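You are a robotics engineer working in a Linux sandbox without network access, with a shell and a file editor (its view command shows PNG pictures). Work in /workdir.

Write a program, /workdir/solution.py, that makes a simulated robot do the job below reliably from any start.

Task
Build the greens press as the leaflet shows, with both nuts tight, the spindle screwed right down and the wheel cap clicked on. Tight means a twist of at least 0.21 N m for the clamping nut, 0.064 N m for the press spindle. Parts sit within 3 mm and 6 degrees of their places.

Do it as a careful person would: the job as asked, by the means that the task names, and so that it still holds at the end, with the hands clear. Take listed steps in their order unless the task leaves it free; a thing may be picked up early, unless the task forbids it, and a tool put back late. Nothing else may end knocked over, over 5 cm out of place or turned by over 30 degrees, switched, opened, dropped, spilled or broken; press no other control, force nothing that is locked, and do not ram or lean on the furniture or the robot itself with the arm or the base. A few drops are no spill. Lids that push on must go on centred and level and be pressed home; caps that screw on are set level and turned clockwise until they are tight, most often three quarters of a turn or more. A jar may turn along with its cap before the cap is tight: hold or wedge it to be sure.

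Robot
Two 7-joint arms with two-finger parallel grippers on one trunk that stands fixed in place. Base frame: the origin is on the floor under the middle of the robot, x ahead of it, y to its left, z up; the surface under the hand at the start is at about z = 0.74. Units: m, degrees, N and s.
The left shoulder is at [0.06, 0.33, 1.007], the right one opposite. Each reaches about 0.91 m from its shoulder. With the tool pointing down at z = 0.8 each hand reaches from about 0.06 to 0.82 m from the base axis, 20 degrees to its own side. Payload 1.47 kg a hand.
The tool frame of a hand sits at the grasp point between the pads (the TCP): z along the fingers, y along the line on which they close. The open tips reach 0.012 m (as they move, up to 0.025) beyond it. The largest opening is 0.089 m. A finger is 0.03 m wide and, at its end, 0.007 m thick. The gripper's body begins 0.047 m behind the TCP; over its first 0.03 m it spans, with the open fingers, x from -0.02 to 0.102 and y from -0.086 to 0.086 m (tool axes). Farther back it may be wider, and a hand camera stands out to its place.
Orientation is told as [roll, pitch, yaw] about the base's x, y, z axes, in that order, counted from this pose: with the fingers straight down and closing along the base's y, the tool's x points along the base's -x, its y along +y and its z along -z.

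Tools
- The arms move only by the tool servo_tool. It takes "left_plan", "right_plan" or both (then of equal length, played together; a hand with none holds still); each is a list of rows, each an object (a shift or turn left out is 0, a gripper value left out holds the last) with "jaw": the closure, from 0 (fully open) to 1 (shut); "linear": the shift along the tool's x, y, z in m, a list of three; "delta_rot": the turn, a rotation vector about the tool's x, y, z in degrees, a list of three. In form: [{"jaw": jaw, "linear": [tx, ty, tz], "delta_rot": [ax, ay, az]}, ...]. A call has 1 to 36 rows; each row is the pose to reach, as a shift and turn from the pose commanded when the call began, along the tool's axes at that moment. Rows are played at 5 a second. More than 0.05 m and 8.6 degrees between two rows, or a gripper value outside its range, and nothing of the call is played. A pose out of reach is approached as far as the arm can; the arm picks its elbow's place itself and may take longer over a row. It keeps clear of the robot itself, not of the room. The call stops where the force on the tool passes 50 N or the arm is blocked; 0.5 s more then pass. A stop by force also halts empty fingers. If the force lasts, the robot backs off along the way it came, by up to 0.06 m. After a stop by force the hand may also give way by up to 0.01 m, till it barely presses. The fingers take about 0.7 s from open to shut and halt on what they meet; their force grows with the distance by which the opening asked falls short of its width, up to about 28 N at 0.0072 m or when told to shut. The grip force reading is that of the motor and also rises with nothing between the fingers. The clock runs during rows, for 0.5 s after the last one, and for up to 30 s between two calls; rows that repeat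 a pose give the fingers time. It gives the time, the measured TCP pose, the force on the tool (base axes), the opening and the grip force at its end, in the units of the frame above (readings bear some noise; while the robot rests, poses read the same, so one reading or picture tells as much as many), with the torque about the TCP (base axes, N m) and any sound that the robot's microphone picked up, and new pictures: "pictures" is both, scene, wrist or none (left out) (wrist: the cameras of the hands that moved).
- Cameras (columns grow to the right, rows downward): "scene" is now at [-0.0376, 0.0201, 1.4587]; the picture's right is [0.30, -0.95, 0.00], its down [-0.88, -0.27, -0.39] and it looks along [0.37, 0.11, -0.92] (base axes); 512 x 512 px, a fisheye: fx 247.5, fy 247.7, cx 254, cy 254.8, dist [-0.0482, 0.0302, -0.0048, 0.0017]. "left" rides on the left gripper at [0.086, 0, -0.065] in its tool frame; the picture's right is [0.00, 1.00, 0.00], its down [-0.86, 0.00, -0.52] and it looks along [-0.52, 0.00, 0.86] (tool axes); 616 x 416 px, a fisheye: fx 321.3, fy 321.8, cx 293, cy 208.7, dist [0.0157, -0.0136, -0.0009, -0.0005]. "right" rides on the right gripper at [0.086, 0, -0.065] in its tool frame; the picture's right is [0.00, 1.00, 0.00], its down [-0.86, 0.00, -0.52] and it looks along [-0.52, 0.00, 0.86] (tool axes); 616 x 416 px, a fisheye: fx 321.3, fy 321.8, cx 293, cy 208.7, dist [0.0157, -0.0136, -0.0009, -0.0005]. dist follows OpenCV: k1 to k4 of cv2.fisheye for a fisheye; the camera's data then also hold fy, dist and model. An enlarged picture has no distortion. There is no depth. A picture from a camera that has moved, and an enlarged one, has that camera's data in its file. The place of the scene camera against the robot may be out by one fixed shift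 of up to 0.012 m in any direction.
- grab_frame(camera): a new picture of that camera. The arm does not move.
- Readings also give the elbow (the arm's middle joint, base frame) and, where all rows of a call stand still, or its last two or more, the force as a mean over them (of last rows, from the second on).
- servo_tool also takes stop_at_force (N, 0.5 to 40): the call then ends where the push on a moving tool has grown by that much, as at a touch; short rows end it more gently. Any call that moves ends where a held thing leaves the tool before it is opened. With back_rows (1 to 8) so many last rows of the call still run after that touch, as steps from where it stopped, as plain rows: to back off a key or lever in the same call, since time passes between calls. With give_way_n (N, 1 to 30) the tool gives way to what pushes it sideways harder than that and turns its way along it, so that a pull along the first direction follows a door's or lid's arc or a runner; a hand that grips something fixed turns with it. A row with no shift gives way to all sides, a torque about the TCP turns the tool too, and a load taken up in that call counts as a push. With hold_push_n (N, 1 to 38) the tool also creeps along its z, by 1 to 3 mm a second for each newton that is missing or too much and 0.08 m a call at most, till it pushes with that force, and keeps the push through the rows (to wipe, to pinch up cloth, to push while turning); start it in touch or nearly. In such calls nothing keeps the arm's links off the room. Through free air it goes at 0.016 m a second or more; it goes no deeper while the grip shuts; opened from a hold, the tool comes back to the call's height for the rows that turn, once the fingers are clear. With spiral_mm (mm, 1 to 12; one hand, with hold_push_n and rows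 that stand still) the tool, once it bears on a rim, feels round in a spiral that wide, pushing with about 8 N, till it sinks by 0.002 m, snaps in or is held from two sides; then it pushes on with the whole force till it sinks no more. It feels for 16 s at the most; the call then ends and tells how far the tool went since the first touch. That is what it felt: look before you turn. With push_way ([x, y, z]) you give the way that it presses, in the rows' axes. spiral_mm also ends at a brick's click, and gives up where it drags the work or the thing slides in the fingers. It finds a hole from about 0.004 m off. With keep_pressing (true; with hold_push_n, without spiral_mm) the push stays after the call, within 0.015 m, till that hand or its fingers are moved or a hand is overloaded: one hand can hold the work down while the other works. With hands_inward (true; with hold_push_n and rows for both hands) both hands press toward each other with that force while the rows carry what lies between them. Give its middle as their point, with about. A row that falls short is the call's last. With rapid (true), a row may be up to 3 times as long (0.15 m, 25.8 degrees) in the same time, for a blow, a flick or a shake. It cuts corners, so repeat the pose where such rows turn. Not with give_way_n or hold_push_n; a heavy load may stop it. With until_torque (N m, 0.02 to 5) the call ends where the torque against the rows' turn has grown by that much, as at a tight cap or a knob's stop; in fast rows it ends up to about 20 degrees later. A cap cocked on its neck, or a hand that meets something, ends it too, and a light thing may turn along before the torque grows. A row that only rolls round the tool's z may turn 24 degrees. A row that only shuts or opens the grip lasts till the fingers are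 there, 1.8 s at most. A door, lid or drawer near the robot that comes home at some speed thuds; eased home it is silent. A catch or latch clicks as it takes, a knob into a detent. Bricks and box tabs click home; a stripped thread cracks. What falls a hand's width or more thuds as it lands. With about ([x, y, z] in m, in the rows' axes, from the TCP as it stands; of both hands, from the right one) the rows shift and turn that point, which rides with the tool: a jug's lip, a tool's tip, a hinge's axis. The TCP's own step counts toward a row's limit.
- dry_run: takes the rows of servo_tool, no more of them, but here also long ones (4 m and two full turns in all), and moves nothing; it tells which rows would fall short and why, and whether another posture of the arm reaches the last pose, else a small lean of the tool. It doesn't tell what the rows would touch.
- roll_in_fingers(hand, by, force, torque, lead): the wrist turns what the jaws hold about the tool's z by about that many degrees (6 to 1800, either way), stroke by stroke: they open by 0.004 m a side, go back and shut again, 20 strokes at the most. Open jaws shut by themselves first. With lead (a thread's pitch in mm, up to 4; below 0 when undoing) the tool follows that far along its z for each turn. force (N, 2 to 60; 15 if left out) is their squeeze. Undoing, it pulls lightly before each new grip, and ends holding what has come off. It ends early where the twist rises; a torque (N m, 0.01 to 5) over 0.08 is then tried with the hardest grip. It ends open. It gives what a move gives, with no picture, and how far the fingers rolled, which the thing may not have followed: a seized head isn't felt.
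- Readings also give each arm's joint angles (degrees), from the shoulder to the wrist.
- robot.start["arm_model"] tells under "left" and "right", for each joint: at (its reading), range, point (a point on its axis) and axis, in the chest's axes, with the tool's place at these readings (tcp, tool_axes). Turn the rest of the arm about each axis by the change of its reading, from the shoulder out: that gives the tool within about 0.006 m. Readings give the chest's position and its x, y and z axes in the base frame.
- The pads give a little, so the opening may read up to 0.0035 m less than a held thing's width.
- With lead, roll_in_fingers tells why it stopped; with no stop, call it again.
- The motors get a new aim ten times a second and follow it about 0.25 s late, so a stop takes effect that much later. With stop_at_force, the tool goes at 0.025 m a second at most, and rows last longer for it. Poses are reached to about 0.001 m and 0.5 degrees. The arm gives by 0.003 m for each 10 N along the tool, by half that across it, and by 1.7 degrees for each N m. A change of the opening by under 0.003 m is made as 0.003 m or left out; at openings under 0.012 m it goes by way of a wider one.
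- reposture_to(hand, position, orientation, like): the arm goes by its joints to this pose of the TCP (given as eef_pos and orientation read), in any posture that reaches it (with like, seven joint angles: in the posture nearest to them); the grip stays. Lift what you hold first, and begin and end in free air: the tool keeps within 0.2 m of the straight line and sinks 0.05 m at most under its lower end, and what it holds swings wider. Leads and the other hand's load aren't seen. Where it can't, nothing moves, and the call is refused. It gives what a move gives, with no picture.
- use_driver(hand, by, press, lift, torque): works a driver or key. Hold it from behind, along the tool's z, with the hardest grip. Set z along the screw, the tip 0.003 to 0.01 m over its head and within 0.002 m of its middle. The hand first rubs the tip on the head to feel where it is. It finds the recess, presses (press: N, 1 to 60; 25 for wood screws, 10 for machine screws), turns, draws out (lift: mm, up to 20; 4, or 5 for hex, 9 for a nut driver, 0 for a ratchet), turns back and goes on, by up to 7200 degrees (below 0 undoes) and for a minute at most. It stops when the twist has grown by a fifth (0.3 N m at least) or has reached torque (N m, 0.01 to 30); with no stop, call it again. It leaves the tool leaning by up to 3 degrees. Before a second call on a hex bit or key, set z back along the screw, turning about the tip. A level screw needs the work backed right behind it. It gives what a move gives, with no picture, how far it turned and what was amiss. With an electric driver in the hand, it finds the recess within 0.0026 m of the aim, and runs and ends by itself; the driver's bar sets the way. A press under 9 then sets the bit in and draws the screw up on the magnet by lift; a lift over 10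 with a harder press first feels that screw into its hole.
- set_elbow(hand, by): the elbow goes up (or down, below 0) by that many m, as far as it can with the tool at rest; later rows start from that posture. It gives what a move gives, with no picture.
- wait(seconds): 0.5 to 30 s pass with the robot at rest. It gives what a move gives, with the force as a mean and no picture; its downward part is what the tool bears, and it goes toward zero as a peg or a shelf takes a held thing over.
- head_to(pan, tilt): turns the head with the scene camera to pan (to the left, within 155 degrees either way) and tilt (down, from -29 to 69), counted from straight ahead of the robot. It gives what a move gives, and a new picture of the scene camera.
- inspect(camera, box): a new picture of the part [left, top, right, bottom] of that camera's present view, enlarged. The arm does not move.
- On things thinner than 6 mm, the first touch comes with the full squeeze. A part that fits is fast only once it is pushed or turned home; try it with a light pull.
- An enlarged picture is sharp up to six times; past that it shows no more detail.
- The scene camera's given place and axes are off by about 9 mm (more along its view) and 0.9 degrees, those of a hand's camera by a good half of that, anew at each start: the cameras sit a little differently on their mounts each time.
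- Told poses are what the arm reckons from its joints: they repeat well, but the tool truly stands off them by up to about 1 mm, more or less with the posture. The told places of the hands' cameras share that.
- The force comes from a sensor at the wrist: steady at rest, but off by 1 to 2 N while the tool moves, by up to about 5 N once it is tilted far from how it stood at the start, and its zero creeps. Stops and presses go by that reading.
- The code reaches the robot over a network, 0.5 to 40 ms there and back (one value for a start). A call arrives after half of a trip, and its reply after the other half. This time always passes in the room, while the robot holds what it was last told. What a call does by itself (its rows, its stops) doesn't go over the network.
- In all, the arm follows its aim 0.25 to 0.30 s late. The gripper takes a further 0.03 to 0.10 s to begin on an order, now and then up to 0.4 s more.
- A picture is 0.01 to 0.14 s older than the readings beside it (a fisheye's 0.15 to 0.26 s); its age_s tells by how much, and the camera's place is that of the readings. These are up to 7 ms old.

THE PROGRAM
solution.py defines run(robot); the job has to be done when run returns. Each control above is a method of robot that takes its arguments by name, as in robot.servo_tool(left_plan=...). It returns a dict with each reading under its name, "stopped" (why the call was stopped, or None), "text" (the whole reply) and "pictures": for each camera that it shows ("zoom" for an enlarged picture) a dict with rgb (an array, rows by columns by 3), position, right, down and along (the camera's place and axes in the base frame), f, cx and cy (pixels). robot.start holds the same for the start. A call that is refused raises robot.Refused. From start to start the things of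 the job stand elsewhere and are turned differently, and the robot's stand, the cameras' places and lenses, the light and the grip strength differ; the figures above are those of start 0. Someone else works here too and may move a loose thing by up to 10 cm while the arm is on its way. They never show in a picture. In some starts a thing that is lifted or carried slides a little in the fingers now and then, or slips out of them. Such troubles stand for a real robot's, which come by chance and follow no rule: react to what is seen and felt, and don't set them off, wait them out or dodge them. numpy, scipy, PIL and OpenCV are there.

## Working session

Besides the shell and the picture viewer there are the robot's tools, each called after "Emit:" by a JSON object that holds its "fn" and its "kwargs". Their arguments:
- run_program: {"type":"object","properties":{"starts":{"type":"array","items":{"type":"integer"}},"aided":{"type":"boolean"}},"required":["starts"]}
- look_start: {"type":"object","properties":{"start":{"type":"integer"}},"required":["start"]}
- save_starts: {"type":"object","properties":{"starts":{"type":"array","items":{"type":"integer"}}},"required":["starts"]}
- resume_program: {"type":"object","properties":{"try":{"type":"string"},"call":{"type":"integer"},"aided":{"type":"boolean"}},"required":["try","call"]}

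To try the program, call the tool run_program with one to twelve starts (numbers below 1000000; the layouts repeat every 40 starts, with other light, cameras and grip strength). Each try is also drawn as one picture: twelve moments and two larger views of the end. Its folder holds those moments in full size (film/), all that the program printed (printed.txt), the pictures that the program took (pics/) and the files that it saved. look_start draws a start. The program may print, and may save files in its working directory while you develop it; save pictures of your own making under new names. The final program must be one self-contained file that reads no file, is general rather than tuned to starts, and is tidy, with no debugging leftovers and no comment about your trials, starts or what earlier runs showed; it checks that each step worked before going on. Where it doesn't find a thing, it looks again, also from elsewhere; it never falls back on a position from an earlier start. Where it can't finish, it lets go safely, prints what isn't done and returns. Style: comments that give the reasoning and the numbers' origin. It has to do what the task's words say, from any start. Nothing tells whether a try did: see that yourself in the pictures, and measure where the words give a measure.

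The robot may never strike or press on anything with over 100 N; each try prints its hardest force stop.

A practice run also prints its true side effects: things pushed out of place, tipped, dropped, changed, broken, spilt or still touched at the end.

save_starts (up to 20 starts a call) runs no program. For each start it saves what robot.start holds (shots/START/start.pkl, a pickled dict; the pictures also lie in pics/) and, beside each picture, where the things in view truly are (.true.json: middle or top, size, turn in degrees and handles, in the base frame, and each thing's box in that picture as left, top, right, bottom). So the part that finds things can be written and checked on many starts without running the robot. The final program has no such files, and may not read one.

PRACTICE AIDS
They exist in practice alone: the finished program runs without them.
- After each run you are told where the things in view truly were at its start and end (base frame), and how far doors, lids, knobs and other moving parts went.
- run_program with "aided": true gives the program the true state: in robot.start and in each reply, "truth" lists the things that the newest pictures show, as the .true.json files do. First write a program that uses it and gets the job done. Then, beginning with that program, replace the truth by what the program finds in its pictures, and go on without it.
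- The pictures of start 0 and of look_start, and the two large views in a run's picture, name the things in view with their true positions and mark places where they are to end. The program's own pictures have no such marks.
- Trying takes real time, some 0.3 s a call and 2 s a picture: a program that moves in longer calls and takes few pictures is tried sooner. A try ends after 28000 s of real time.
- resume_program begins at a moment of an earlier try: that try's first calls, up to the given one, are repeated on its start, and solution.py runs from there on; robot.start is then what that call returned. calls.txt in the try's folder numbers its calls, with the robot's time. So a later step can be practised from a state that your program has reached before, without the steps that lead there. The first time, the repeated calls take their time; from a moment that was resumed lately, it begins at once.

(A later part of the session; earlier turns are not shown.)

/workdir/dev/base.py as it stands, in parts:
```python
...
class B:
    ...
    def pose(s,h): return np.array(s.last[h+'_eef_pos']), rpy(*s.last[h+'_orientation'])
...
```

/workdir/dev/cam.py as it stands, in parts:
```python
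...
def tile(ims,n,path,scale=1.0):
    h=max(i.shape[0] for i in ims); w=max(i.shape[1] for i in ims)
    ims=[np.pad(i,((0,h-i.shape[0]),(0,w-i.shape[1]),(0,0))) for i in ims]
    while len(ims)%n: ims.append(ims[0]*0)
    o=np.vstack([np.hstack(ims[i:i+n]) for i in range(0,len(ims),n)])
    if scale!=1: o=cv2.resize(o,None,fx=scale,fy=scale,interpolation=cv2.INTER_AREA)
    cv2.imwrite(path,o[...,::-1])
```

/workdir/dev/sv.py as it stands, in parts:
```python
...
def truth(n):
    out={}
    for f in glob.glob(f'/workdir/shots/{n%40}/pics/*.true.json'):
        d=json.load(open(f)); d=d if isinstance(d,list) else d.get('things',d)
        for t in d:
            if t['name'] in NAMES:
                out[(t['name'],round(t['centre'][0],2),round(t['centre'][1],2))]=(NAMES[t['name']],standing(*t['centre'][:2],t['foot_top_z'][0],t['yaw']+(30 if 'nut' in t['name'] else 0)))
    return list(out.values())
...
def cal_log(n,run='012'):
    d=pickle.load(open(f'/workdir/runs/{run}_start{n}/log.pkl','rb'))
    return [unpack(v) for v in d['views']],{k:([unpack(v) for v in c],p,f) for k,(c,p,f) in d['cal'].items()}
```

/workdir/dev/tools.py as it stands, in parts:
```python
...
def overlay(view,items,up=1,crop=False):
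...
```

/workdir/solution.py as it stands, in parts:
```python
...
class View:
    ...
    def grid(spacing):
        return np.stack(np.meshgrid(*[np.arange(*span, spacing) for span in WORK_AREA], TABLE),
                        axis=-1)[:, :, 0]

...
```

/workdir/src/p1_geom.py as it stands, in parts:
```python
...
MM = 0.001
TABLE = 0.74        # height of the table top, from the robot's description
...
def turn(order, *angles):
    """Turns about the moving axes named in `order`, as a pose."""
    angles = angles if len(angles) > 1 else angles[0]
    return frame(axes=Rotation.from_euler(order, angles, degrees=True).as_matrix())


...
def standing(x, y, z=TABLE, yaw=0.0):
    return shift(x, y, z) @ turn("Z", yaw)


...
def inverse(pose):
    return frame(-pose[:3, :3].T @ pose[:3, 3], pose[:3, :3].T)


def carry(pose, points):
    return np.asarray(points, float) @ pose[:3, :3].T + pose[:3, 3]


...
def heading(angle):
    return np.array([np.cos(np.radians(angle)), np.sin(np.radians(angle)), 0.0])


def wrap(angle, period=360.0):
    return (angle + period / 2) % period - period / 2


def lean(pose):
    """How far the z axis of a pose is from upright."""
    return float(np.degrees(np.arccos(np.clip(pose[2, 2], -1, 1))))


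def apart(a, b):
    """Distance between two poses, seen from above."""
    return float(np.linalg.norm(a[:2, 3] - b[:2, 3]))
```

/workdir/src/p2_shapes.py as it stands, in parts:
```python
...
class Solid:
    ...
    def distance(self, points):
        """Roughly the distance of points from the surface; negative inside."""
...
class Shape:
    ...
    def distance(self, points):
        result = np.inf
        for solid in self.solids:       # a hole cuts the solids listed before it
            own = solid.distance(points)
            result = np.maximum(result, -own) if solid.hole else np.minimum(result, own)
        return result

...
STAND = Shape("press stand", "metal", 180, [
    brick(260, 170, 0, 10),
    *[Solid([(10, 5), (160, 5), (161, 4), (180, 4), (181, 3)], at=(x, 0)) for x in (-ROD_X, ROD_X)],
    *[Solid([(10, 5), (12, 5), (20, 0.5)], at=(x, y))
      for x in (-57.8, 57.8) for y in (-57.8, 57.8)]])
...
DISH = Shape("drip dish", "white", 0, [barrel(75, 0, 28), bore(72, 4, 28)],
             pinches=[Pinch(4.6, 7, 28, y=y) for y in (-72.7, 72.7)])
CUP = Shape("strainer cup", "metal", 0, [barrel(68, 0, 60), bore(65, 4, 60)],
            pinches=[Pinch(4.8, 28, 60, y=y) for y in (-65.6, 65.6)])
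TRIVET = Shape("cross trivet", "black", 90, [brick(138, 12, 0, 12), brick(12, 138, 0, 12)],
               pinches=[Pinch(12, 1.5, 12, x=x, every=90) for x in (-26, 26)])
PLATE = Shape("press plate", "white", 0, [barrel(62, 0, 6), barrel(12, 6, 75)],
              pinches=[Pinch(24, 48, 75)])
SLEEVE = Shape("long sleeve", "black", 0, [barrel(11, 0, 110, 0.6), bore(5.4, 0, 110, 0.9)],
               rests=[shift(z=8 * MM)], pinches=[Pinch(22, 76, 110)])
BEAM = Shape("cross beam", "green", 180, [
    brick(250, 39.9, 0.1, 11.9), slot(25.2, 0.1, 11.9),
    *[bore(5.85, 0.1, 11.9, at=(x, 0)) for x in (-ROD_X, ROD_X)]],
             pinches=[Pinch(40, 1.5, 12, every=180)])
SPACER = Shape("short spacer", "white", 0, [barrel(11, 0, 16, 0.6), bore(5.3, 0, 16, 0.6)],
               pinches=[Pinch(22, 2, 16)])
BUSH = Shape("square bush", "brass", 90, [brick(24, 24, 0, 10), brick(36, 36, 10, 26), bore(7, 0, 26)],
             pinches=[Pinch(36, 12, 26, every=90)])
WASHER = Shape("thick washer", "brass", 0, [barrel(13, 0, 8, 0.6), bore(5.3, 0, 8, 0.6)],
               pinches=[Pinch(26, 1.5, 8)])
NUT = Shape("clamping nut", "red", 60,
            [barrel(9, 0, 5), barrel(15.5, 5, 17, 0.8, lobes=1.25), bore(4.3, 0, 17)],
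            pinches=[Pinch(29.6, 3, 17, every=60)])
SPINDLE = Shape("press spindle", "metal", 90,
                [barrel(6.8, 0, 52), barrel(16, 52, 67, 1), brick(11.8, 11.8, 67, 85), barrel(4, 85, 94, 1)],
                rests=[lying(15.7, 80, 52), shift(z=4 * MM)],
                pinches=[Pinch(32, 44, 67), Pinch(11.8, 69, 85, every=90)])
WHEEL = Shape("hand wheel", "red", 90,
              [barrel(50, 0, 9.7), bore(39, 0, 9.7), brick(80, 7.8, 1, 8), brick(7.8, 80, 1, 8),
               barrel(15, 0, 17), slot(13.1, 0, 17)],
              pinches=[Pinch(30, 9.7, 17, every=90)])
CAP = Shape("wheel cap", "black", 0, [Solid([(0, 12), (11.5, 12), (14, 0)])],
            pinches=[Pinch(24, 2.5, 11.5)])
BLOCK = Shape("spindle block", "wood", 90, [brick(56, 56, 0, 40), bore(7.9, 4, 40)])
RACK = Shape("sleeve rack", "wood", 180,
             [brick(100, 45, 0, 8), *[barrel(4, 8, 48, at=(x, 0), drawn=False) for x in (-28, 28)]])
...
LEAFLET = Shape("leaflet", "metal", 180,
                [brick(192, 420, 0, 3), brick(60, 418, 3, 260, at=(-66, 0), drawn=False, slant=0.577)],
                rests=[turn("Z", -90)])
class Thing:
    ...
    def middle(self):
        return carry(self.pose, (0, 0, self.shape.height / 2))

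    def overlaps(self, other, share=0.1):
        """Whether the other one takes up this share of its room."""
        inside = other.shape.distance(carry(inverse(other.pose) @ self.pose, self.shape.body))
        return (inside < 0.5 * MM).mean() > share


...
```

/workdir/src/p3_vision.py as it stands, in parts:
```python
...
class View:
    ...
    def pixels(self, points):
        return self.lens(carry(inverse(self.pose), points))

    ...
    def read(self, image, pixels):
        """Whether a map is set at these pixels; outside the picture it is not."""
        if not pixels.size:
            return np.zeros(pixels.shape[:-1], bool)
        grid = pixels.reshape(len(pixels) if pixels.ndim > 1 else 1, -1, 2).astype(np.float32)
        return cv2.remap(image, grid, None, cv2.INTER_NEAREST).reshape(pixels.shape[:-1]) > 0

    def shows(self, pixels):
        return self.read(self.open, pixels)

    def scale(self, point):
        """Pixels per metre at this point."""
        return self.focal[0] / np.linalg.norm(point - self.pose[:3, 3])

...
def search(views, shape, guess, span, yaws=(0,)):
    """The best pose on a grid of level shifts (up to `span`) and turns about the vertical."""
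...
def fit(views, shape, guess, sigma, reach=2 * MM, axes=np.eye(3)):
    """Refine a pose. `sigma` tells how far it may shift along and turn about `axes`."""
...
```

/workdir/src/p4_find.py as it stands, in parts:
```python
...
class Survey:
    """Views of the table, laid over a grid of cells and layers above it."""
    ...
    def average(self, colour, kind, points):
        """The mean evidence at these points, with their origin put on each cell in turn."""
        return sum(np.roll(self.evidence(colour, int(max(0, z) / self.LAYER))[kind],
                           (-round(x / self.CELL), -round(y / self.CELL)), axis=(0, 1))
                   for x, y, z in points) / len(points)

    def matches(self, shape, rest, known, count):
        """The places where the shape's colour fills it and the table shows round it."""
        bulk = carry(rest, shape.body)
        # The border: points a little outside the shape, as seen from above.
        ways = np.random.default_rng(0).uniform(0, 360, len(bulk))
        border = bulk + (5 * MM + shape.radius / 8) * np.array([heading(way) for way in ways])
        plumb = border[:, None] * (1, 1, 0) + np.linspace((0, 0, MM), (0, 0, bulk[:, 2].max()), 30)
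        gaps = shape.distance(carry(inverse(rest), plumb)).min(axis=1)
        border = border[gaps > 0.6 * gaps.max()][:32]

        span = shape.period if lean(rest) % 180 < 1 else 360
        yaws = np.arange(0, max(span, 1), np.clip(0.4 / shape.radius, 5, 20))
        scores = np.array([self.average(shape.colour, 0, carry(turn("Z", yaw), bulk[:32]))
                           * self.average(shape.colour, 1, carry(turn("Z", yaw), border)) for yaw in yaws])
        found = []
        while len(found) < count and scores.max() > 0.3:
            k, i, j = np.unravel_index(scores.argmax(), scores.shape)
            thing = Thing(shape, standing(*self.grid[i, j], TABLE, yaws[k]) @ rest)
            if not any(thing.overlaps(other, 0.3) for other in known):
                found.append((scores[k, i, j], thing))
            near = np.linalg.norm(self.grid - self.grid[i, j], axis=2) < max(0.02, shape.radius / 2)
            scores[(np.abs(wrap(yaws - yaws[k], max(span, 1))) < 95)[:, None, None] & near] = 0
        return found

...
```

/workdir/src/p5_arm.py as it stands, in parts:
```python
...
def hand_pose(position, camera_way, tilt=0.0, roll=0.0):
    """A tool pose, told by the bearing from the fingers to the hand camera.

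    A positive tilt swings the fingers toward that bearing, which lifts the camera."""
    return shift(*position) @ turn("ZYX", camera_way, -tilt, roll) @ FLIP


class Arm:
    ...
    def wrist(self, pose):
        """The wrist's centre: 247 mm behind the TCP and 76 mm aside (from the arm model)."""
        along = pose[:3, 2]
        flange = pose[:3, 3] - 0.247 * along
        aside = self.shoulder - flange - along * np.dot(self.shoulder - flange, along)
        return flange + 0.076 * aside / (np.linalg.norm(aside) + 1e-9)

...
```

```bash
cd /workdir; cat src/p5_arm.py dev/h_cal.py dev/mk.sh dev/tools.py dev/sv.py dev/det.py
```

```text
# --------------------------------------------------------------------------
# The arms
# --------------------------------------------------------------------------

OPEN = 0.089            # the largest opening
FLIP = turn("X", 180)   # from upright axes to those of a tool that points down
UPPER_ARM, FOREARM = 0.298, 0.351       # from the arm model
LONGEST = 0.638         # shoulder to wrist: their sum, less a reserve
MARGIN = 0.02           # kept from everything on the way; the arm cuts corners by half of that
CRUISE = TABLE + 0.16   # an empty hand goes above any loose part, in case one has been moved


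class Trouble(Exception):
    """A step went wrong; it may be tried again."""


def hand_pose(position, camera_way, tilt=0.0, roll=0.0):
    """A tool pose, told by the bearing from the fingers to the hand camera.

    A positive tilt swings the fingers toward that bearing, which lifts the camera."""
    return shift(*position) @ turn("ZYX", camera_way, -tilt, roll) @ FLIP


class Arm:
    def __init__(self, robot, side):
        self.robot, self.side = robot, side
        self.sign = 1 if side == "left" else -1
        self.shoulder = np.array([0.06, 0.33 * self.sign, 1.007])
        self.read(robot.start)
        self.aim = self.pose.copy()             # the commanded pose, which rows count from
        self.lens = View(robot.start["pictures"][side])
        self.mount = inverse(self.pose) @ self.lens.told
        self.fix = np.eye(4)                    # from the told camera pose to the true one
        self.load, self.grip = None, None       # the thing held, and its pose in the tool's frame

    def read(self, reply):
        """Take in the readings of a reply. Returns why the arm stopped early, if it did."""
        roll, pitch, yaw = reply[self.side + "_orientation"]
        self.pose = (shift(*reply[self.side + "_eef_pos"]) @ turn("ZYX", yaw, pitch, roll)
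                     @ turn("Y", 180))
        self.width = reply[self.side + "_width"]
        self.force = np.array(reply[self.side + "_contact_force"])
        self.joints = np.array(reply[self.side + "_joint angles"])
        self.reply = reply
        return reply["stopped"]

    # ---- reach

    def wrist(self, pose):
        """The wrist's centre: 247 mm behind the TCP and 76 mm aside (from the arm model)."""
        along = pose[:3, 2]
        flange = pose[:3, 3] - 0.247 * along
        aside = self.shoulder - flange - along * np.dot(self.shoulder - flange, along)
        return flange + 0.076 * aside / (np.linalg.norm(aside) + 1e-9)

    def outward(self, point):
        return bearing(np.asarray(point) - self.shoulder)

    def strain(self, pose):
        """How awkward a pose is, from about 0 (easy) to 3; infinite if it is out of reach."""
        span = self.wrist(pose) - self.shoulder
        stretch = np.linalg.norm(span)
        if not 0.2 < stretch < LONGEST:
            return np.inf
        # With the elbow up, the forearm's axis dips under the line from shoulder to wrist.
        dip = np.arccos((stretch ** 2 + FOREARM ** 2 - UPPER_ARM ** 2) / (2 * stretch * FOREARM)) + 0.22
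        slope = np.arcsin(span[2] / stretch) - dip
        x, y, z = (heading(bearing(span)) * np.cos(slope) + (0, 0, np.sin(slope))) @ pose[:3, :3]
        twist, bend = abs(bearing((x, y))), np.degrees(np.arccos(z))    # the last two joints
        if twist > 150:         # the joint ends at 175 degrees, and the elbow may stand aside
            return np.inf
        return (twist / 150) ** 2 + max(0, stretch - 0.59) / 0.05 + max(0, 20 - bend) / 20

    def balls(self, pose, opening, shape=None, grip=None):
        """Balls that fill the hand, the forearm and the load, in the base frame."""
        wrist = self.wrist(pose)
        parts = [carry_balls(pose, hand_balls(opening)),
                 [(*wrist + (self.shoulder - wrist) * share, 0.06) for share in (0, 0.15, 0.3, 0.45)]]
        if shape is not None:
            parts.append(np.c_[carry(pose @ grip, shape.body), np.zeros(len(shape.body))])
        return np.vstack(parts)

    # ---- paths

    def angles(self, pose):
        """Camera bearing, tilt and roll. The last joint is at mid range with the
        camera pointing outward, so the bearing is counted from there."""
        way, tilt, roll = Rotation.from_matrix((pose @ FLIP)[:3, :3]).as_euler("ZYX", degrees=True)
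        middle = self.outward(pose[:3, 3])
        return np.array([middle + wrap(way - middle), -tilt, roll])

    def line(self, start, end, step=0.03):
        """Rows from one pose to another; a row may be 50 mm and 8.6 degrees long."""
        a, b = self.angles(start), self.angles(end)
        count = int(max(1, np.ceil(np.linalg.norm(end[:3, 3] - start[:3, 3]) / step),
                        np.ceil(np.abs(b - a).sum() / 8)))
        return [hand_pose(start[:3, 3] + (end[:3, 3] - start[:3, 3]) * i / count,
                          *(a + (b - a) * i / count)) for i in range(1, count + 1)]

    def raised(self, pose, things, margin, *hand):
        """The pose lifted until the hand (opening, load, grip) is clear of everything."""
        balls, lift = self.balls(pose, *hand), 0.0
        while (gap := clearance(balls + (0, 0, lift, 0), things)) < margin:
            lift += max(margin - gap, 4 * MM)
        return shift(z=lift) @ pose

    def route(self, goal, things, *hand):
        """Rows that lead to the goal over whatever is in the way, or None.

        Far out the arm can neither rise nor turn much, so it may draw in first."""
        def drawn_in(pose, limit):
            excess = np.linalg.norm((pose[:3, 3] - self.shoulder)[:2]) - limit
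            return shift(*-max(0, excess) * heading(self.outward(pose[:3, 3]))) @ pose

        for limit in (1.0, 0.66, 0.58, 0.5, 0.42):
            stops = [self.aim, drawn_in(self.aim, limit), drawn_in(goal, limit), goal]
            path = [self.aim] + [pose for a, b in zip(stops, stops[1:]) if not np.allclose(a, b)
                                 for pose in self.line(a, b)]
            gone = np.r_[0, np.cumsum([apart(a, b) for a, b in zip(path, path[1:])])]
            left, first, last = gone[-1] - gone, self.aim[2, 3], goal[2, 3]
            if len(hand) > 1:       # a load goes low, so that it comes to no harm if it falls
                level = np.max([first - gone, last - left, np.full(len(path), min(first, last))], axis=0)
            else:
                level = np.maximum(np.linspace(first, last, len(path)),
                                   np.minimum(np.minimum(first + gone, last + left), CRUISE))
            path = [shift(z=z - pose[2, 3]) @ pose for z, pose in zip(level, path)]
            lifts = np.array([self.raised(pose, things, MARGIN, *hand)[2, 3] for pose in path]) - level
            # Be up one row before each obstacle, and don't dive between two of them.
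            needs = maximum_filter1d(np.where(lifts > 0, level + lifts, 0), 3)
            level = np.maximum(level, np.minimum(np.maximum.accumulate(needs),
                                                 np.maximum.accumulate(needs[::-1])[::-1]))
            path = [self.aim] + [shift(z=z - pose[2, 3]) @ pose for z, pose in zip(level, path)] + [goal]
            rows = [pose for a, b in zip(path, path[1:]) if not np.allclose(a, b, atol=1e-5)
                    for pose in self.line(a, b, 0.04)]
            if all(np.linalg.norm(self.wrist(pose) - self.shoulder) < LONGEST + 6 * MM for pose in rows):
                return rows + [goal]
        return None

    # ---- moving

    def play(self, poses, opening=None, **options):
        """Run through these poses. Returns why the arm stopped early, if it did."""
        while poses:
            steps = []
            for pose in poses[:36]:     # a call takes 36 rows, and turns of under half a circle
                steps.append(as_step(inverse(self.aim) @ pose))
                if np.linalg.norm(steps[-1][3:]) > 150:
                    break
            rows = [{"linear": s[:3].tolist(), "delta_rot": s[3:].tolist()} for s in steps]
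            if opening is not None:
                rows[0]["jaw"] = float(np.clip(1 - opening / OPEN, 0, 1))
            stopped = self.read(self.robot.servo_tool(**{self.side + "_plan": rows}, **options))
            self.aim, poses = poses[len(rows) - 1].copy(), poses[len(rows):]
            miss = as_step(inverse(self.aim) @ self.pose)
            if stopped or np.linalg.norm(miss[:3]) > 2.5 * MM or np.linalg.norm(miss[3:]) > 1.2:
                self.aim = self.pose.copy()
                if stopped or poses:
                    return stopped or "the arm fell short"
        return None

    def move(self, target, step=0.03, **options):
        rows = self.line(self.aim, target, step)
        return self.play(rows + rows[-1:], **options)

    def travel(self, goal, things, opening=None):
        """Go to a pose in free air, over whatever stands between."""
        hand = ((max(self.width, opening or 0),) if self.load is None
                else (self.width, self.load.shape, self.grip))
        rows = self.route(goal, [thing for thing in things if thing is not self.load], *hand)
        if rows is None:
            raise Trouble(f"the {self.side} hand finds no way")
        stopped = self.play(rows, opening)
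        if stopped or np.linalg.norm(self.pose[:3, 3] - goal[:3, 3]) > 5 * MM:
            raise Trouble(f"the {self.side} hand didn't arrive: {stopped}")

    def unwind(self):
        """Roll the last joint to the middle of its range; a pure roll may take 24 degrees a row."""
        angle = self.joints[6] * self.sign
        count = int(abs(angle) / 20) + 1
        self.play([self.aim @ turn("Z", angle * (i + 1) / count) for i in range(count)])

    # ---- seeing

    def view(self, picture):
        return View(picture, self.fix, carry_balls(self.pose, hand_balls(self.width)))

    def picture(self):
        return self.view(self.robot.grab_frame(camera=self.side)["pictures"][self.side])

    def close_up(self, things, margin=0.008):
        """A picture of these things, enlarged as far as they fit into it."""
        self.lens.pose = self.pose @ self.mount @ self.fix
        pixels = self.lens.pixels(np.vstack([carry(t.pose, t.shape.body) for t in things]))
        size = np.array(self.lens.rgb.shape[1::-1])
        low, high = np.clip(pixels.min(0), 0, size), np.clip(pixels.max(0), 0, size)
        # A sixfold enlargement is the most that adds detail.
        half = max((high - low).max() / 2 + margin * self.lens.scale(things[0].middle()), size[0] / 12)
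        if half > 0.45 * size[1]:
            return self.picture()
        middle = np.clip((low + high) / 2, half, size - half)
        box = [int(v) for v in np.r_[middle - half, middle + half]]
        return self.view(self.robot.inspect(camera=self.side, box=box)["pictures"]["zoom"])


import pickle,time
def run(robot):
    L,R=Arm(robot,'left'),Arm(robot,'right'); log={'views':[],'cal':{}}
    def park(a): a.move(hand_pose((.33,a.sign*.55,1.1),a.sign*40))
    R.unwind(); L.unwind(); park(L)
    for a,spots,shape in ((R,[(.72,-.22),(.42,-.2)],WHEEL),(L,[(.42,.55),(.70,.55),(.69,.18),(.44,.18)],BEAM)):
        V=[]
        for x,y in spots:
            a.move(hand_pose((x,y,1.08),0,24)); V.append(a.picture())
        t=time.time()
        score,thing=Survey(V).detect(shape,[])[0]; print(score,thing.pose[:3,3],time.time()-t)
        C=[]
        for z,ways in ((.97,(-110,0,110)),(.85,(110,0,-110))):
            for way,aside in zip(ways,(1,-1,0)):
                way+=a.outward(thing.pose[:3,3])
                a.move(hand_pose(thing.pose[:3,3]*(1,1,0)+(0,0,z)+aside*.3*(z-TABLE)*heading(way+90),way)); C.append(a.close_up([thing],.03 if z>.9 else .008))
            t=time.time()
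            d,thing.pose,sup=calibrate(C,thing,.012 if z>.9 else .002); a.fix=a.fix@d
            for v in V+C: v.correct(a.fix)
            print(a.side,as_step(a.fix).round(4),thing.pose[:3,3].round(4),round(sup,2),round(time.time()-t,1))
        log['views']+=V; log['cal'][a.side]=(C,thing.pose,a.fix)
        a.move(shift(z=.15)@a.aim); park(a)
    def pack(v): return {k:x for k,x in v.__dict__.items() if k not in('tone','colours','hidden_by','open')}
    pickle.dump(dict(views=[pack(v) for v in log['views']],cal={k:([pack(v) for v in c],p,f) for k,(c,p,f) in log['cal'].items()}),open('log.pkl','wb'))
#!/bin/bash
# builds solution.py from the parts, plus an optional harness
cd /workdir; cat src/p*.py "$@" > solution.py; python3 -m py_compile solution.py
import sys,glob,pickle,json,os
sys.path.insert(0,'/workdir/dev')
import numpy as np, cv2
from cam import tile
np.set_printoptions(precision=4,suppress=True,linewidth=200)
for f in sorted(glob.glob('/workdir/src/p*.py')): exec(compile(open(f).read(),f,'exec'))
def loadpic(path):
    path=path.replace('.png','').replace('.json','')
    d=json.load(open(path+'.json')); d['rgb']=cv2.imread(path+'.png')[...,::-1].copy(); return d
def overlay(view,items,up=1,crop=False):
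    im=cv2.resize(view.rgb,None,fx=up,fy=up,interpolation=cv2.INTER_CUBIC) if up!=1 else view.rgb.copy()
    al=[]
    for shape,pose in items:
        p,w=view.edges(shape,pose)
        if not len(p): continue
        px,n=view.outline(inverse(view.pose)@pose,p,w); off,cl=view.nearest_edges(px,n,3)
        al.append(px)
        for q,o,c in zip((px+.5)*up-.5,off,cl):
            cv2.circle(im,(int(q[0]*16),int(q[1]*16)),16,(0,255,0) if c>.2 and abs(o)<1.5 else (255,0,255),-1,cv2.LINE_AA,4)
    if crop and al:
        al=np.vstack(al)*up; a=np.maximum(al.min(0)-20,0).astype(int); b=(al.max(0)+20).astype(int); im=im[a[1]:b[1],a[0]:b[0]]
    return im
exec(open('/workdir/dev/tools.py').read())
def survey_log(n):
    f=[g for g in sorted(glob.glob(f'/workdir/runs/01[0-4]_start{n}/log.pkl'))][-1]
    return pickle.load(open(f,'rb'))
NAMES={'press stand':STAND,'drip dish':DISH,'cross trivet':TRIVET,'strainer cup':CUP,'press plate':PLATE,'long sleeve':SLEEVE,'cross beam':BEAM,'short spacer':SPACER,'thick washer':WASHER,'square bush':BUSH,'hand wheel':WHEEL,'clamping nut':NUT}
def truth(n):
    out={}
    for f in glob.glob(f'/workdir/shots/{n%40}/pics/*.true.json'):
        d=json.load(open(f)); d=d if isinstance(d,list) else d.get('things',d)
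        for t in d:
            if t['name'] in NAMES:
                out[(t['name'],round(t['centre'][0],2),round(t['centre'][1],2))]=(NAMES[t['name']],standing(*t['centre'][:2],t['foot_top_z'][0],t['yaw']+(30 if 'nut' in t['name'] else 0)))
    return list(out.values())
def unpack(d):
    v=View.__new__(View); v.__dict__.update(d); v.tone=cv2.GaussianBlur(np.log(v.rgb.astype(np.float32)+30),(0,0),.8); v.colours={}; v.hidden_by=[]
    v.correct(inverse(v.told)@v.pose); return v
def cal_log(n,run='012'):
    d=pickle.load(open(f'/workdir/runs/{run}_start{n}/log.pkl','rb'))
    return [unpack(v) for v in d['views']],{k:([unpack(v) for v in c],p,f) for k,(c,p,f) in d['cal'].items()}
exec(open('/workdir/dev/sv.py').read())
import time
ORDER=[(BEAM,2),(WHEEL,1),(STAND,1),(DISH,1),(PLATE,1),(CUP,1),(TRIVET,1),(LEAFLET,1),(SLEEVE,2),(BLOCK,1),(RACK,1),(BUSH,1),(NUT,2),(WASHER,2),(SPACER,2),(CAP,1),(SPINDLE,1)]
for n in map(int,sys.argv[1:]):
    T=truth(n); V,_=cal_log(n)
    S=Survey(V); known=[]; out=[]; t0=time.time()
    for sh,c in ORDER:
        t=time.time(); r=S.detect(sh,known,c)
        err=[min([apart(p.pose,q) for s,q in T if s is sh]+[9]) for _,p in r[:c]]
        out.append('%s %s|%s %s%s'%(sh.name.split()[-1],' '.join('%.2f'%s for s,_ in r[:c]),' '.join('%.2f'%s for s,_ in r[c:c+1]),' '.join('%.0f'%(e*1e3) if e<9 else '-' for e in err),' %.1fs'%(time.time()-t) if time.time()-t>2 else ''))
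        known+=[p for _,p in r[:c]]
    print(n,'%.0fs'%(time.time()-t0),'; '.join(out))
    for v in V: v.hidden_by=[]
    tile([overlay(v,[(k.shape,k.pose) for k in known]) for v in V],3,f'/tmp/d{n}.png')
```

```bash
cd /workdir; ls runs; ls runs/012_start42; ls start0/pics; cat dev/cam.py; cat runs/012_start42/calls.txt | head -30
```

```text
002_start1
004_start0
005_start0
006_start0
007_start0
008_start0
009_start13
010_start40
010_start51
011_start40
011_start41
011_start42
011_start43
011_start44
011_start45
011_start46
011_start47
011_start48
011_start49
012_start41
012_start42
012_start43
012_start46
012_start47
calls.txt
film
film.png
log.pkl
pics
printed.txt
solution.py
000_left.json
000_left.png
000_right.json
000_right.png
000_scene.json
000_scene.png
import numpy as np, cv2, json
class Cam:
    def __init__(s,d,rgb=None):
        s.p=np.array(d['position'],float); R=np.array([d['right'],d['down'],d['along']],float)
        u,_,vt=np.linalg.svd(R); s.R=u@vt
        s.f=d['f']; s.fy=d.get('fy',d['f']); s.c=np.array([d['cx'],d['cy']]); s.k=np.array(d['dist']) if 'dist' in d else None
        s.rgb=d.get('rgb',rgb)
    def proj(s,P):
        q=(np.asarray(P,float)-s.p)@s.R.T
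        if s.k is None: return q[...,:2]/q[...,2:]*[s.f,s.fy]+s.c
        r=np.hypot(q[...,0],q[...,1])+1e-12; t=np.arctan2(r,q[...,2]); t2=t*t
        td=t*(1+t2*(s.k[0]+t2*(s.k[1]+t2*(s.k[2]+t2*s.k[3]))))
        return q[...,:2]*(td/r)[...,None]*[s.f,s.fy]+s.c
    def ray(s,uv):
        m=(np.asarray(uv,float)-s.c)/[s.f,s.fy]
        if s.k is None: q=np.concatenate([m,np.ones(m.shape[:-1]+(1,))],-1)
        else:
            td=np.linalg.norm(m,axis=-1)+1e-12; t=td.copy()
            for _ in range(8):
                t2=t*t; t=td/(1+t2*(s.k[0]+t2*(s.k[1]+t2*(s.k[2]+t2*s.k[3]))))
            q=np.concatenate([m*(np.sin(t)/td)[...,None],np.cos(t)[...,None]],-1)
        q=q/np.linalg.norm(q,axis=-1,keepdims=True)
        return q@s.R
    def hit(s,uv,z):
        d=s.ray(uv); return s.p+d*((z-s.p[2])/d[...,2])[...,None]
def load(path):
    path=path.replace('.png','').replace('.json','')
    return Cam(json.load(open(path+'.json')),cv2.imread(path+'.png')[...,::-1].copy())
def tile(ims,n,path,scale=1.0):
    h=max(i.shape[0] for i in ims); w=max(i.shape[1] for i in ims)
    ims=[np.pad(i,((0,h-i.shape[0]),(0,w-i.shape[1]),(0,0))) for i in ims]
    while len(ims)%n: ims.append(ims[0]*0)
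    o=np.vstack([np.hstack(ims[i:i+n]) for i in range(0,len(ims),n)])
    if scale!=1: o=cv2.resize(o,None,fx=scale,fy=scale,interpolation=cv2.INTER_AREA)
    cv2.imwrite(path,o[...,::-1])
1 2.2 s servo_tool
2 4.3 s servo_tool
3 8.0 s servo_tool
4 10.3 s servo_tool
5 10.4 s grab_frame
6 13.3 s servo_tool
7 13.4 s grab_frame
8 17.0 s servo_tool
9 17.0 s inspect
10 20.6 s servo_tool
11 20.6 s inspect
12 24.2 s servo_tool
13 24.2 s inspect
14 27.4 s servo_tool
15 27.5 s inspect
16 31.1 s servo_tool
17 31.1 s inspect
18 34.6 s servo_tool
19 34.6 s inspect
20 37.4 s servo_tool
21 41.7 s servo_tool
22 44.3 s servo_tool
23 44.3 s grab_frame
24 47.2 s servo_tool
25 47.2 s grab_frame
26 50.7 s servo_tool
27 50.7 s grab_frame
28 53.3 s servo_tool
29 53.3 s grab_frame
30 59.1 s servo_tool
```

View /tmp/d47.png

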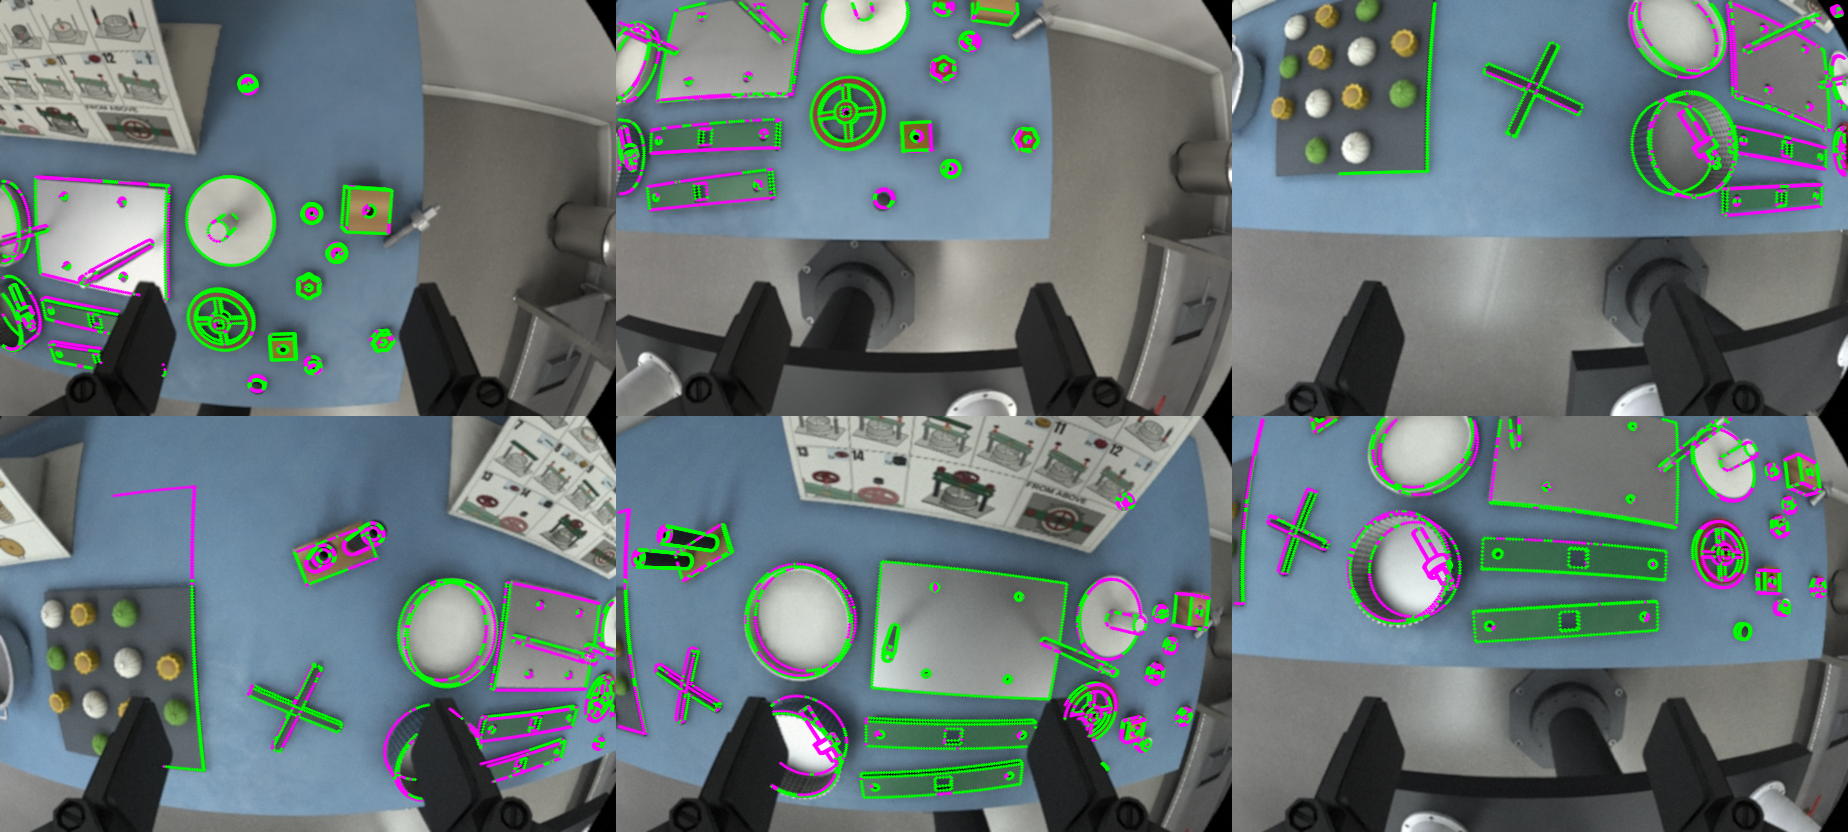

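```bash
cd /workdir; cat > /tmp/t.py <<'E'
exec(open('/workdir/dev/sv.py').read())
class A(Arm):
    def __init__(s,sign): s.sign=sign; s.shoulder=np.array([.06,.33*sign,1.007])
L,R=A(1),A(-1)
def st(a,p): return np.linalg.norm(a.wrist(hand_pose(p,0))-a.shoulder)
out=[]
for n in range(40):
    s=[p for sh,p in truth(n) if sh is STAND]
    if not s: continue
    s=s[0]; row=[]
    for loc in ((-.105,0,.185),(.105,0,.185),(0,0,.25)):
        p=carry(s,loc); row+= [st(L,p),st(R,p)]
    out.append((n,*row))
out=np.array(out)
best=np.minimum(out[:,1::2],out[:,2::2])
for i in np.argsort(-best.max(1))[:10]: print(out[i].round(3))
print(best.max(0))
E
python3 /tmp/t.py
```

```text
[15.     0.559  0.777  0.646  0.68   0.617  0.741]
[31.     0.588  0.821  0.636  0.695  0.625  0.771]
[12.     0.566  0.79   0.634  0.677  0.614  0.746]
[23.     0.552  0.727  0.649  0.633  0.615  0.693]
[7.    0.589 0.759 0.646 0.631 0.631 0.709]
[6.    0.576 0.799 0.627 0.671 0.615 0.748]
[10.     0.573  0.776  0.625  0.646  0.613  0.724]
[29.     0.558  0.73   0.635  0.614  0.61   0.686]
[30.     0.581  0.867  0.594  0.719  0.601  0.806]
[14.     0.544  0.765  0.599  0.632  0.586  0.713]
[0.5894 0.6464 0.6308]
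```

```bash
cd /workdir; python3 - <<'E'
import re
p='src/p4_find.py'; s=open(p).read()
a=s.index('    def matches(self'); 
s=s[:a]+'''    def covered(self, things, margin=0.0):
        """A map of the cells that these things stand on, or come within `margin` of."""
        cover = np.zeros(self.table.shape, np.uint8)
        for thing in things:
            cells = (carry(thing.pose, thing.shape.body)[:, :2] - self.grid[0, 0]) / self.CELL
            cv2.fillConvexPoly(cover, cv2.convexHull(np.round(cells[:, ::-1]).astype(np.int32)), 1)
        return cv2.distanceTransform(1 - cover, cv2.DIST_L2, 3) * self.CELL <= margin

    def matches(self, shape, rest, allowed, count):
        """The allowed places where the shape's colour fills it and the table shows round it."""
        bulk = carry(rest, shape.body)
        # The border: points a little outside the shape, as seen from above.
        ways = np.random.default_rng(0).uniform(0, 360, len(bulk))
        border = bulk + (5 * MM + shape.radius / 8) * np.array([heading(way) for way in ways])
        plumb = border[:, None] * (1, 1, 0) + np.linspace((0, 0, MM), (0, 0, bulk[:, 2].max()), 30)
        gaps = shape.distance(carry(inverse(rest), plumb)).min(axis=1)
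        border = border[gaps > 0.6 * gaps.max()][:32]

        span = shape.period if lean(rest) % 180 < 1 else 360
        yaws = np.arange(0, max(span, 1), np.clip(0.4 / shape.radius, 5, 20))
        scores = np.array([self.average(shape.colour, 0, carry(turn("Z", yaw), bulk[:32])) * allowed
                           * self.average(shape.colour, 1, carry(turn("Z", yaw), border)) for yaw in yaws])
        for _ in range(count):
            k, i, j = np.unravel_index(scores.argmax(), scores.shape)
            if scores[k, i, j] < 0.3:
                break
            yield scores[k, i, j], Thing(shape, standing(*self.grid[i, j], TABLE, yaws[k]) @ rest)
            near = np.linalg.norm(self.grid - self.grid[i, j], axis=2) < max(0.02, shape.radius / 2)
            scores[(np.abs(wrap(yaws - yaws[k], max(span, 1))) < 95)[:, None, None] & near] = 0

    def detect(self, shape, known, count=1, about=None, within=None):
        """The likeliest things of this shape that aren't among the known ones, as (score, thing)."""
        # Only the wooden holders share their place with another thing.
        allowed = ~self.covered([other for other in known if "wood" not in (shape.colour, other.shape.colour)])
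        if about is not None:
            allowed &= np.linalg.norm(self.grid - about[:2, 3], axis=2) < within
        results = []
        for rest in shape.rests:
            # The floor beside the table is as grey as metal, which makes for more false leads.
            leads = count + (9 if shape is SPINDLE else 3)
            for colour, thing in self.matches(shape, rest, allowed, leads):
                body = carry(thing.pose, shape.body)
                views = sorted((v for v in self.views if v.shows(v.pixels(body)).mean() > 0.3),
                               key=lambda v: -v.scale(thing.middle()))[:2]
                for view in views:
                    view.hidden_by = known
                span = 6 * MM + shape.radius / 6
                yaws = (0,) if shape.period == 0 and lean(rest) % 180 < 1 else (-8, -4, 0, 4, 8)
                thing.pose, support = fit(views, shape, search(views, shape, thing.pose, span, yaws),
                                          [0.005, 0.005, 0, 0, 0, 4], span / 3)
                results.append((colour * support, thing))
        found = []
        for score, thing in sorted(results, key=lambda result: -result[0]):
            if not any(thing.overlaps(other) for other in known + [other for _, other in found]):
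                found.append((score, thing))
        return found

'''
open(p,'w').write(s)
E
cat > dev/det.py <<'E'
exec(open('/workdir/dev/sv.py').read())
import time
ORDER=[(BEAM,2),(WHEEL,1),(STAND,1),(DISH,1),(PLATE,1),(CUP,1),(TRIVET,1),(LEAFLET,1),(SLEEVE,2),(BLOCK,1),(RACK,1),(BUSH,1),(NUT,2),(WASHER,2),(CAP,1),(SPACER,2),(SPINDLE,1)]
for n in map(int,sys.argv[1:]):
    T=truth(n); V,_=cal_log(n)
    S=Survey(V); known=[]; out=[]; t0=time.time()
    for sh,c in ORDER:
        t=time.time(); r=S.detect(sh,known,c,*((known[3].pose,.4) if sh is LEAFLET else ()))
        err=[min([apart(p.pose,q) for s,q in T if s is sh]+[9]) for _,p in r[:c]]
        out.append('%s %s|%s %s%s'%(sh.name.split()[-1],' '.join('%.2f'%s for s,_ in r[:c]),' '.join('%.2f'%s for s,_ in r[c:c+1]),' '.join('%.0f'%(e*1e3) if e<9 else '-' for e in err),' %.1fs'%(time.time()-t) if time.time()-t>2 else ''))
        known+=[p for _,p in r[:c]]
    print(n,'%.0fs'%(time.time()-t0),'; '.join(out),known[-1].pose[:3,3],lean(known[-1].pose))
    for v in V: v.hidden_by=[]
    tile([overlay(v,[(k.shape,k.pose) for k in known]) for v in V],3,f'/tmp/d{n}.png')
E
python3 dev/det.py 41 43 46 & python3 dev/det.py 47 42; wait
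```

```text
47 38s beam 0.88 0.84| 2 1 2.4s; wheel 0.86| 1 2.8s; stand 0.71|0.36 1 3.7s; dish 0.48|0.21 3; plate 0.78|0.22 1; cup 0.39|0.18 3; trivet 0.67|0.20 1; leaflet 0.31| -; sleeve 0.77 0.67|0.29 1 2 2.7s; block 0.81| -; rack 0.41| -; bush 0.67|0.23 2; nut 0.66 0.62| 1 149; washer 0.53 0.50|0.23 1 1; cap 0.50|0.33 -; spacer 0.61 0.52|0.24 0 2; spindle 0.39|0.28 - 13.2s [ 0.8269 -0.0645  0.7467] 80.0
42 36s beam 0.78 0.67| 14 11 2.5s; wheel 0.60| 10 2.7s; stand 0.67|0.38 6 3.6s; dish 0.59|0.21 7; plate 0.91| 1; cup 0.31|0.24 7; trivet 0.51|0.21 9; leaflet 0.44| -; sleeve 0.63 0.32|0.20 1 2 2.6s; block 0.82|0.23 -; rack 0.57| -; bush 0.65|0.22 0; nut 0.76 0.75| 104 1; washer 0.70 0.51|0.26 1 11; cap 0.55|0.24 -; spacer 0.63 0.31|0.29 1 365; spindle 0.47|0.36 - 11.8s [0.818  0.0308 0.744 ] 1.2074182697257333e-06
41 36s beam 0.88 0.68| 1 3 2.4s; wheel 0.84| 3 2.7s; stand 0.81|0.35 1 3.8s; dish 0.75|0.24 2; plate 0.65|0.29 2; cup 0.56| 2; trivet 0.83|0.24 2; leaflet 0.13| -; sleeve 0.72 0.56|0.33 2 1 2.7s; block 0.55|0.27 -; rack | ; bush 0.70|0.25 2; nut 0.78 0.70|0.13 103 2; washer 0.58 0.57|0.24 2 2; cap 0.77|0.20 -; spacer 0.71 0.48|0.32 2 2; spindle 0.59|0.43 - 11.5s [ 0.9051 -0.1261  0.7467] 80.0
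43 34s beam 0.88 0.86| 2 1 2.5s; wheel 0.64| 3 2.7s; stand 0.79|0.33 1 3.6s; dish 0.64|0.20 3; plate 0.81|0.27 1; cup 0.46|0.23 2; trivet 0.79|0.25 1; leaflet 0.90| -; sleeve 0.63 0.58|0.09 2 3 2.3s; block 0.92| -; rack 0.47| -; bush 0.58|0.23 1; nut 0.90 0.88|0.09 76 2; washer 0.78 0.62|0.26 2 1; cap 0.60|0.22 -; spacer 0.71 0.60|0.27 2 1; spindle 0.65|0.46 - 9.8s [ 0.6096 -0.3261  0.7467] 80.0
46 34s beam 0.93 0.93| 0 1; wheel 0.89| 2 2.7s; stand 0.81|0.39 0 2.9s; dish 0.74|0.22 1; plate 0.89|0.36 2; cup 0.49|0.18 2; trivet 0.77|0.22 0; leaflet 0.89| -; sleeve 0.68 0.63|0.31 1 1 2.7s; block 0.57|0.27 -; rack 0.56| -; bush 0.78|0.22 1; nut 0.86 0.77| 67 1 2.1s; washer 0.85 0.82|0.27 2 1; cap 0.70|0.20 -; spacer 0.79 0.76|0.22 2 1; spindle 0.80|0.32 - 10.8s [ 0.7128 -0.2036  0.744 ] 8.537736462515939e-07
```

```bash
cd /workdir; python3 -c "
import cv2,numpy as np
a=cv2.imread('/tmp/d47.png'); b=cv2.imread('/tmp/d41.png')
f=lambda i:np.hstack([i[:416,:616],i[416:,:616],i[416:,616:1232]])
cv2.imwrite('/tmp/v.png',np.vstack([f(a),f(b)]))"
```

```text
(no output)
```

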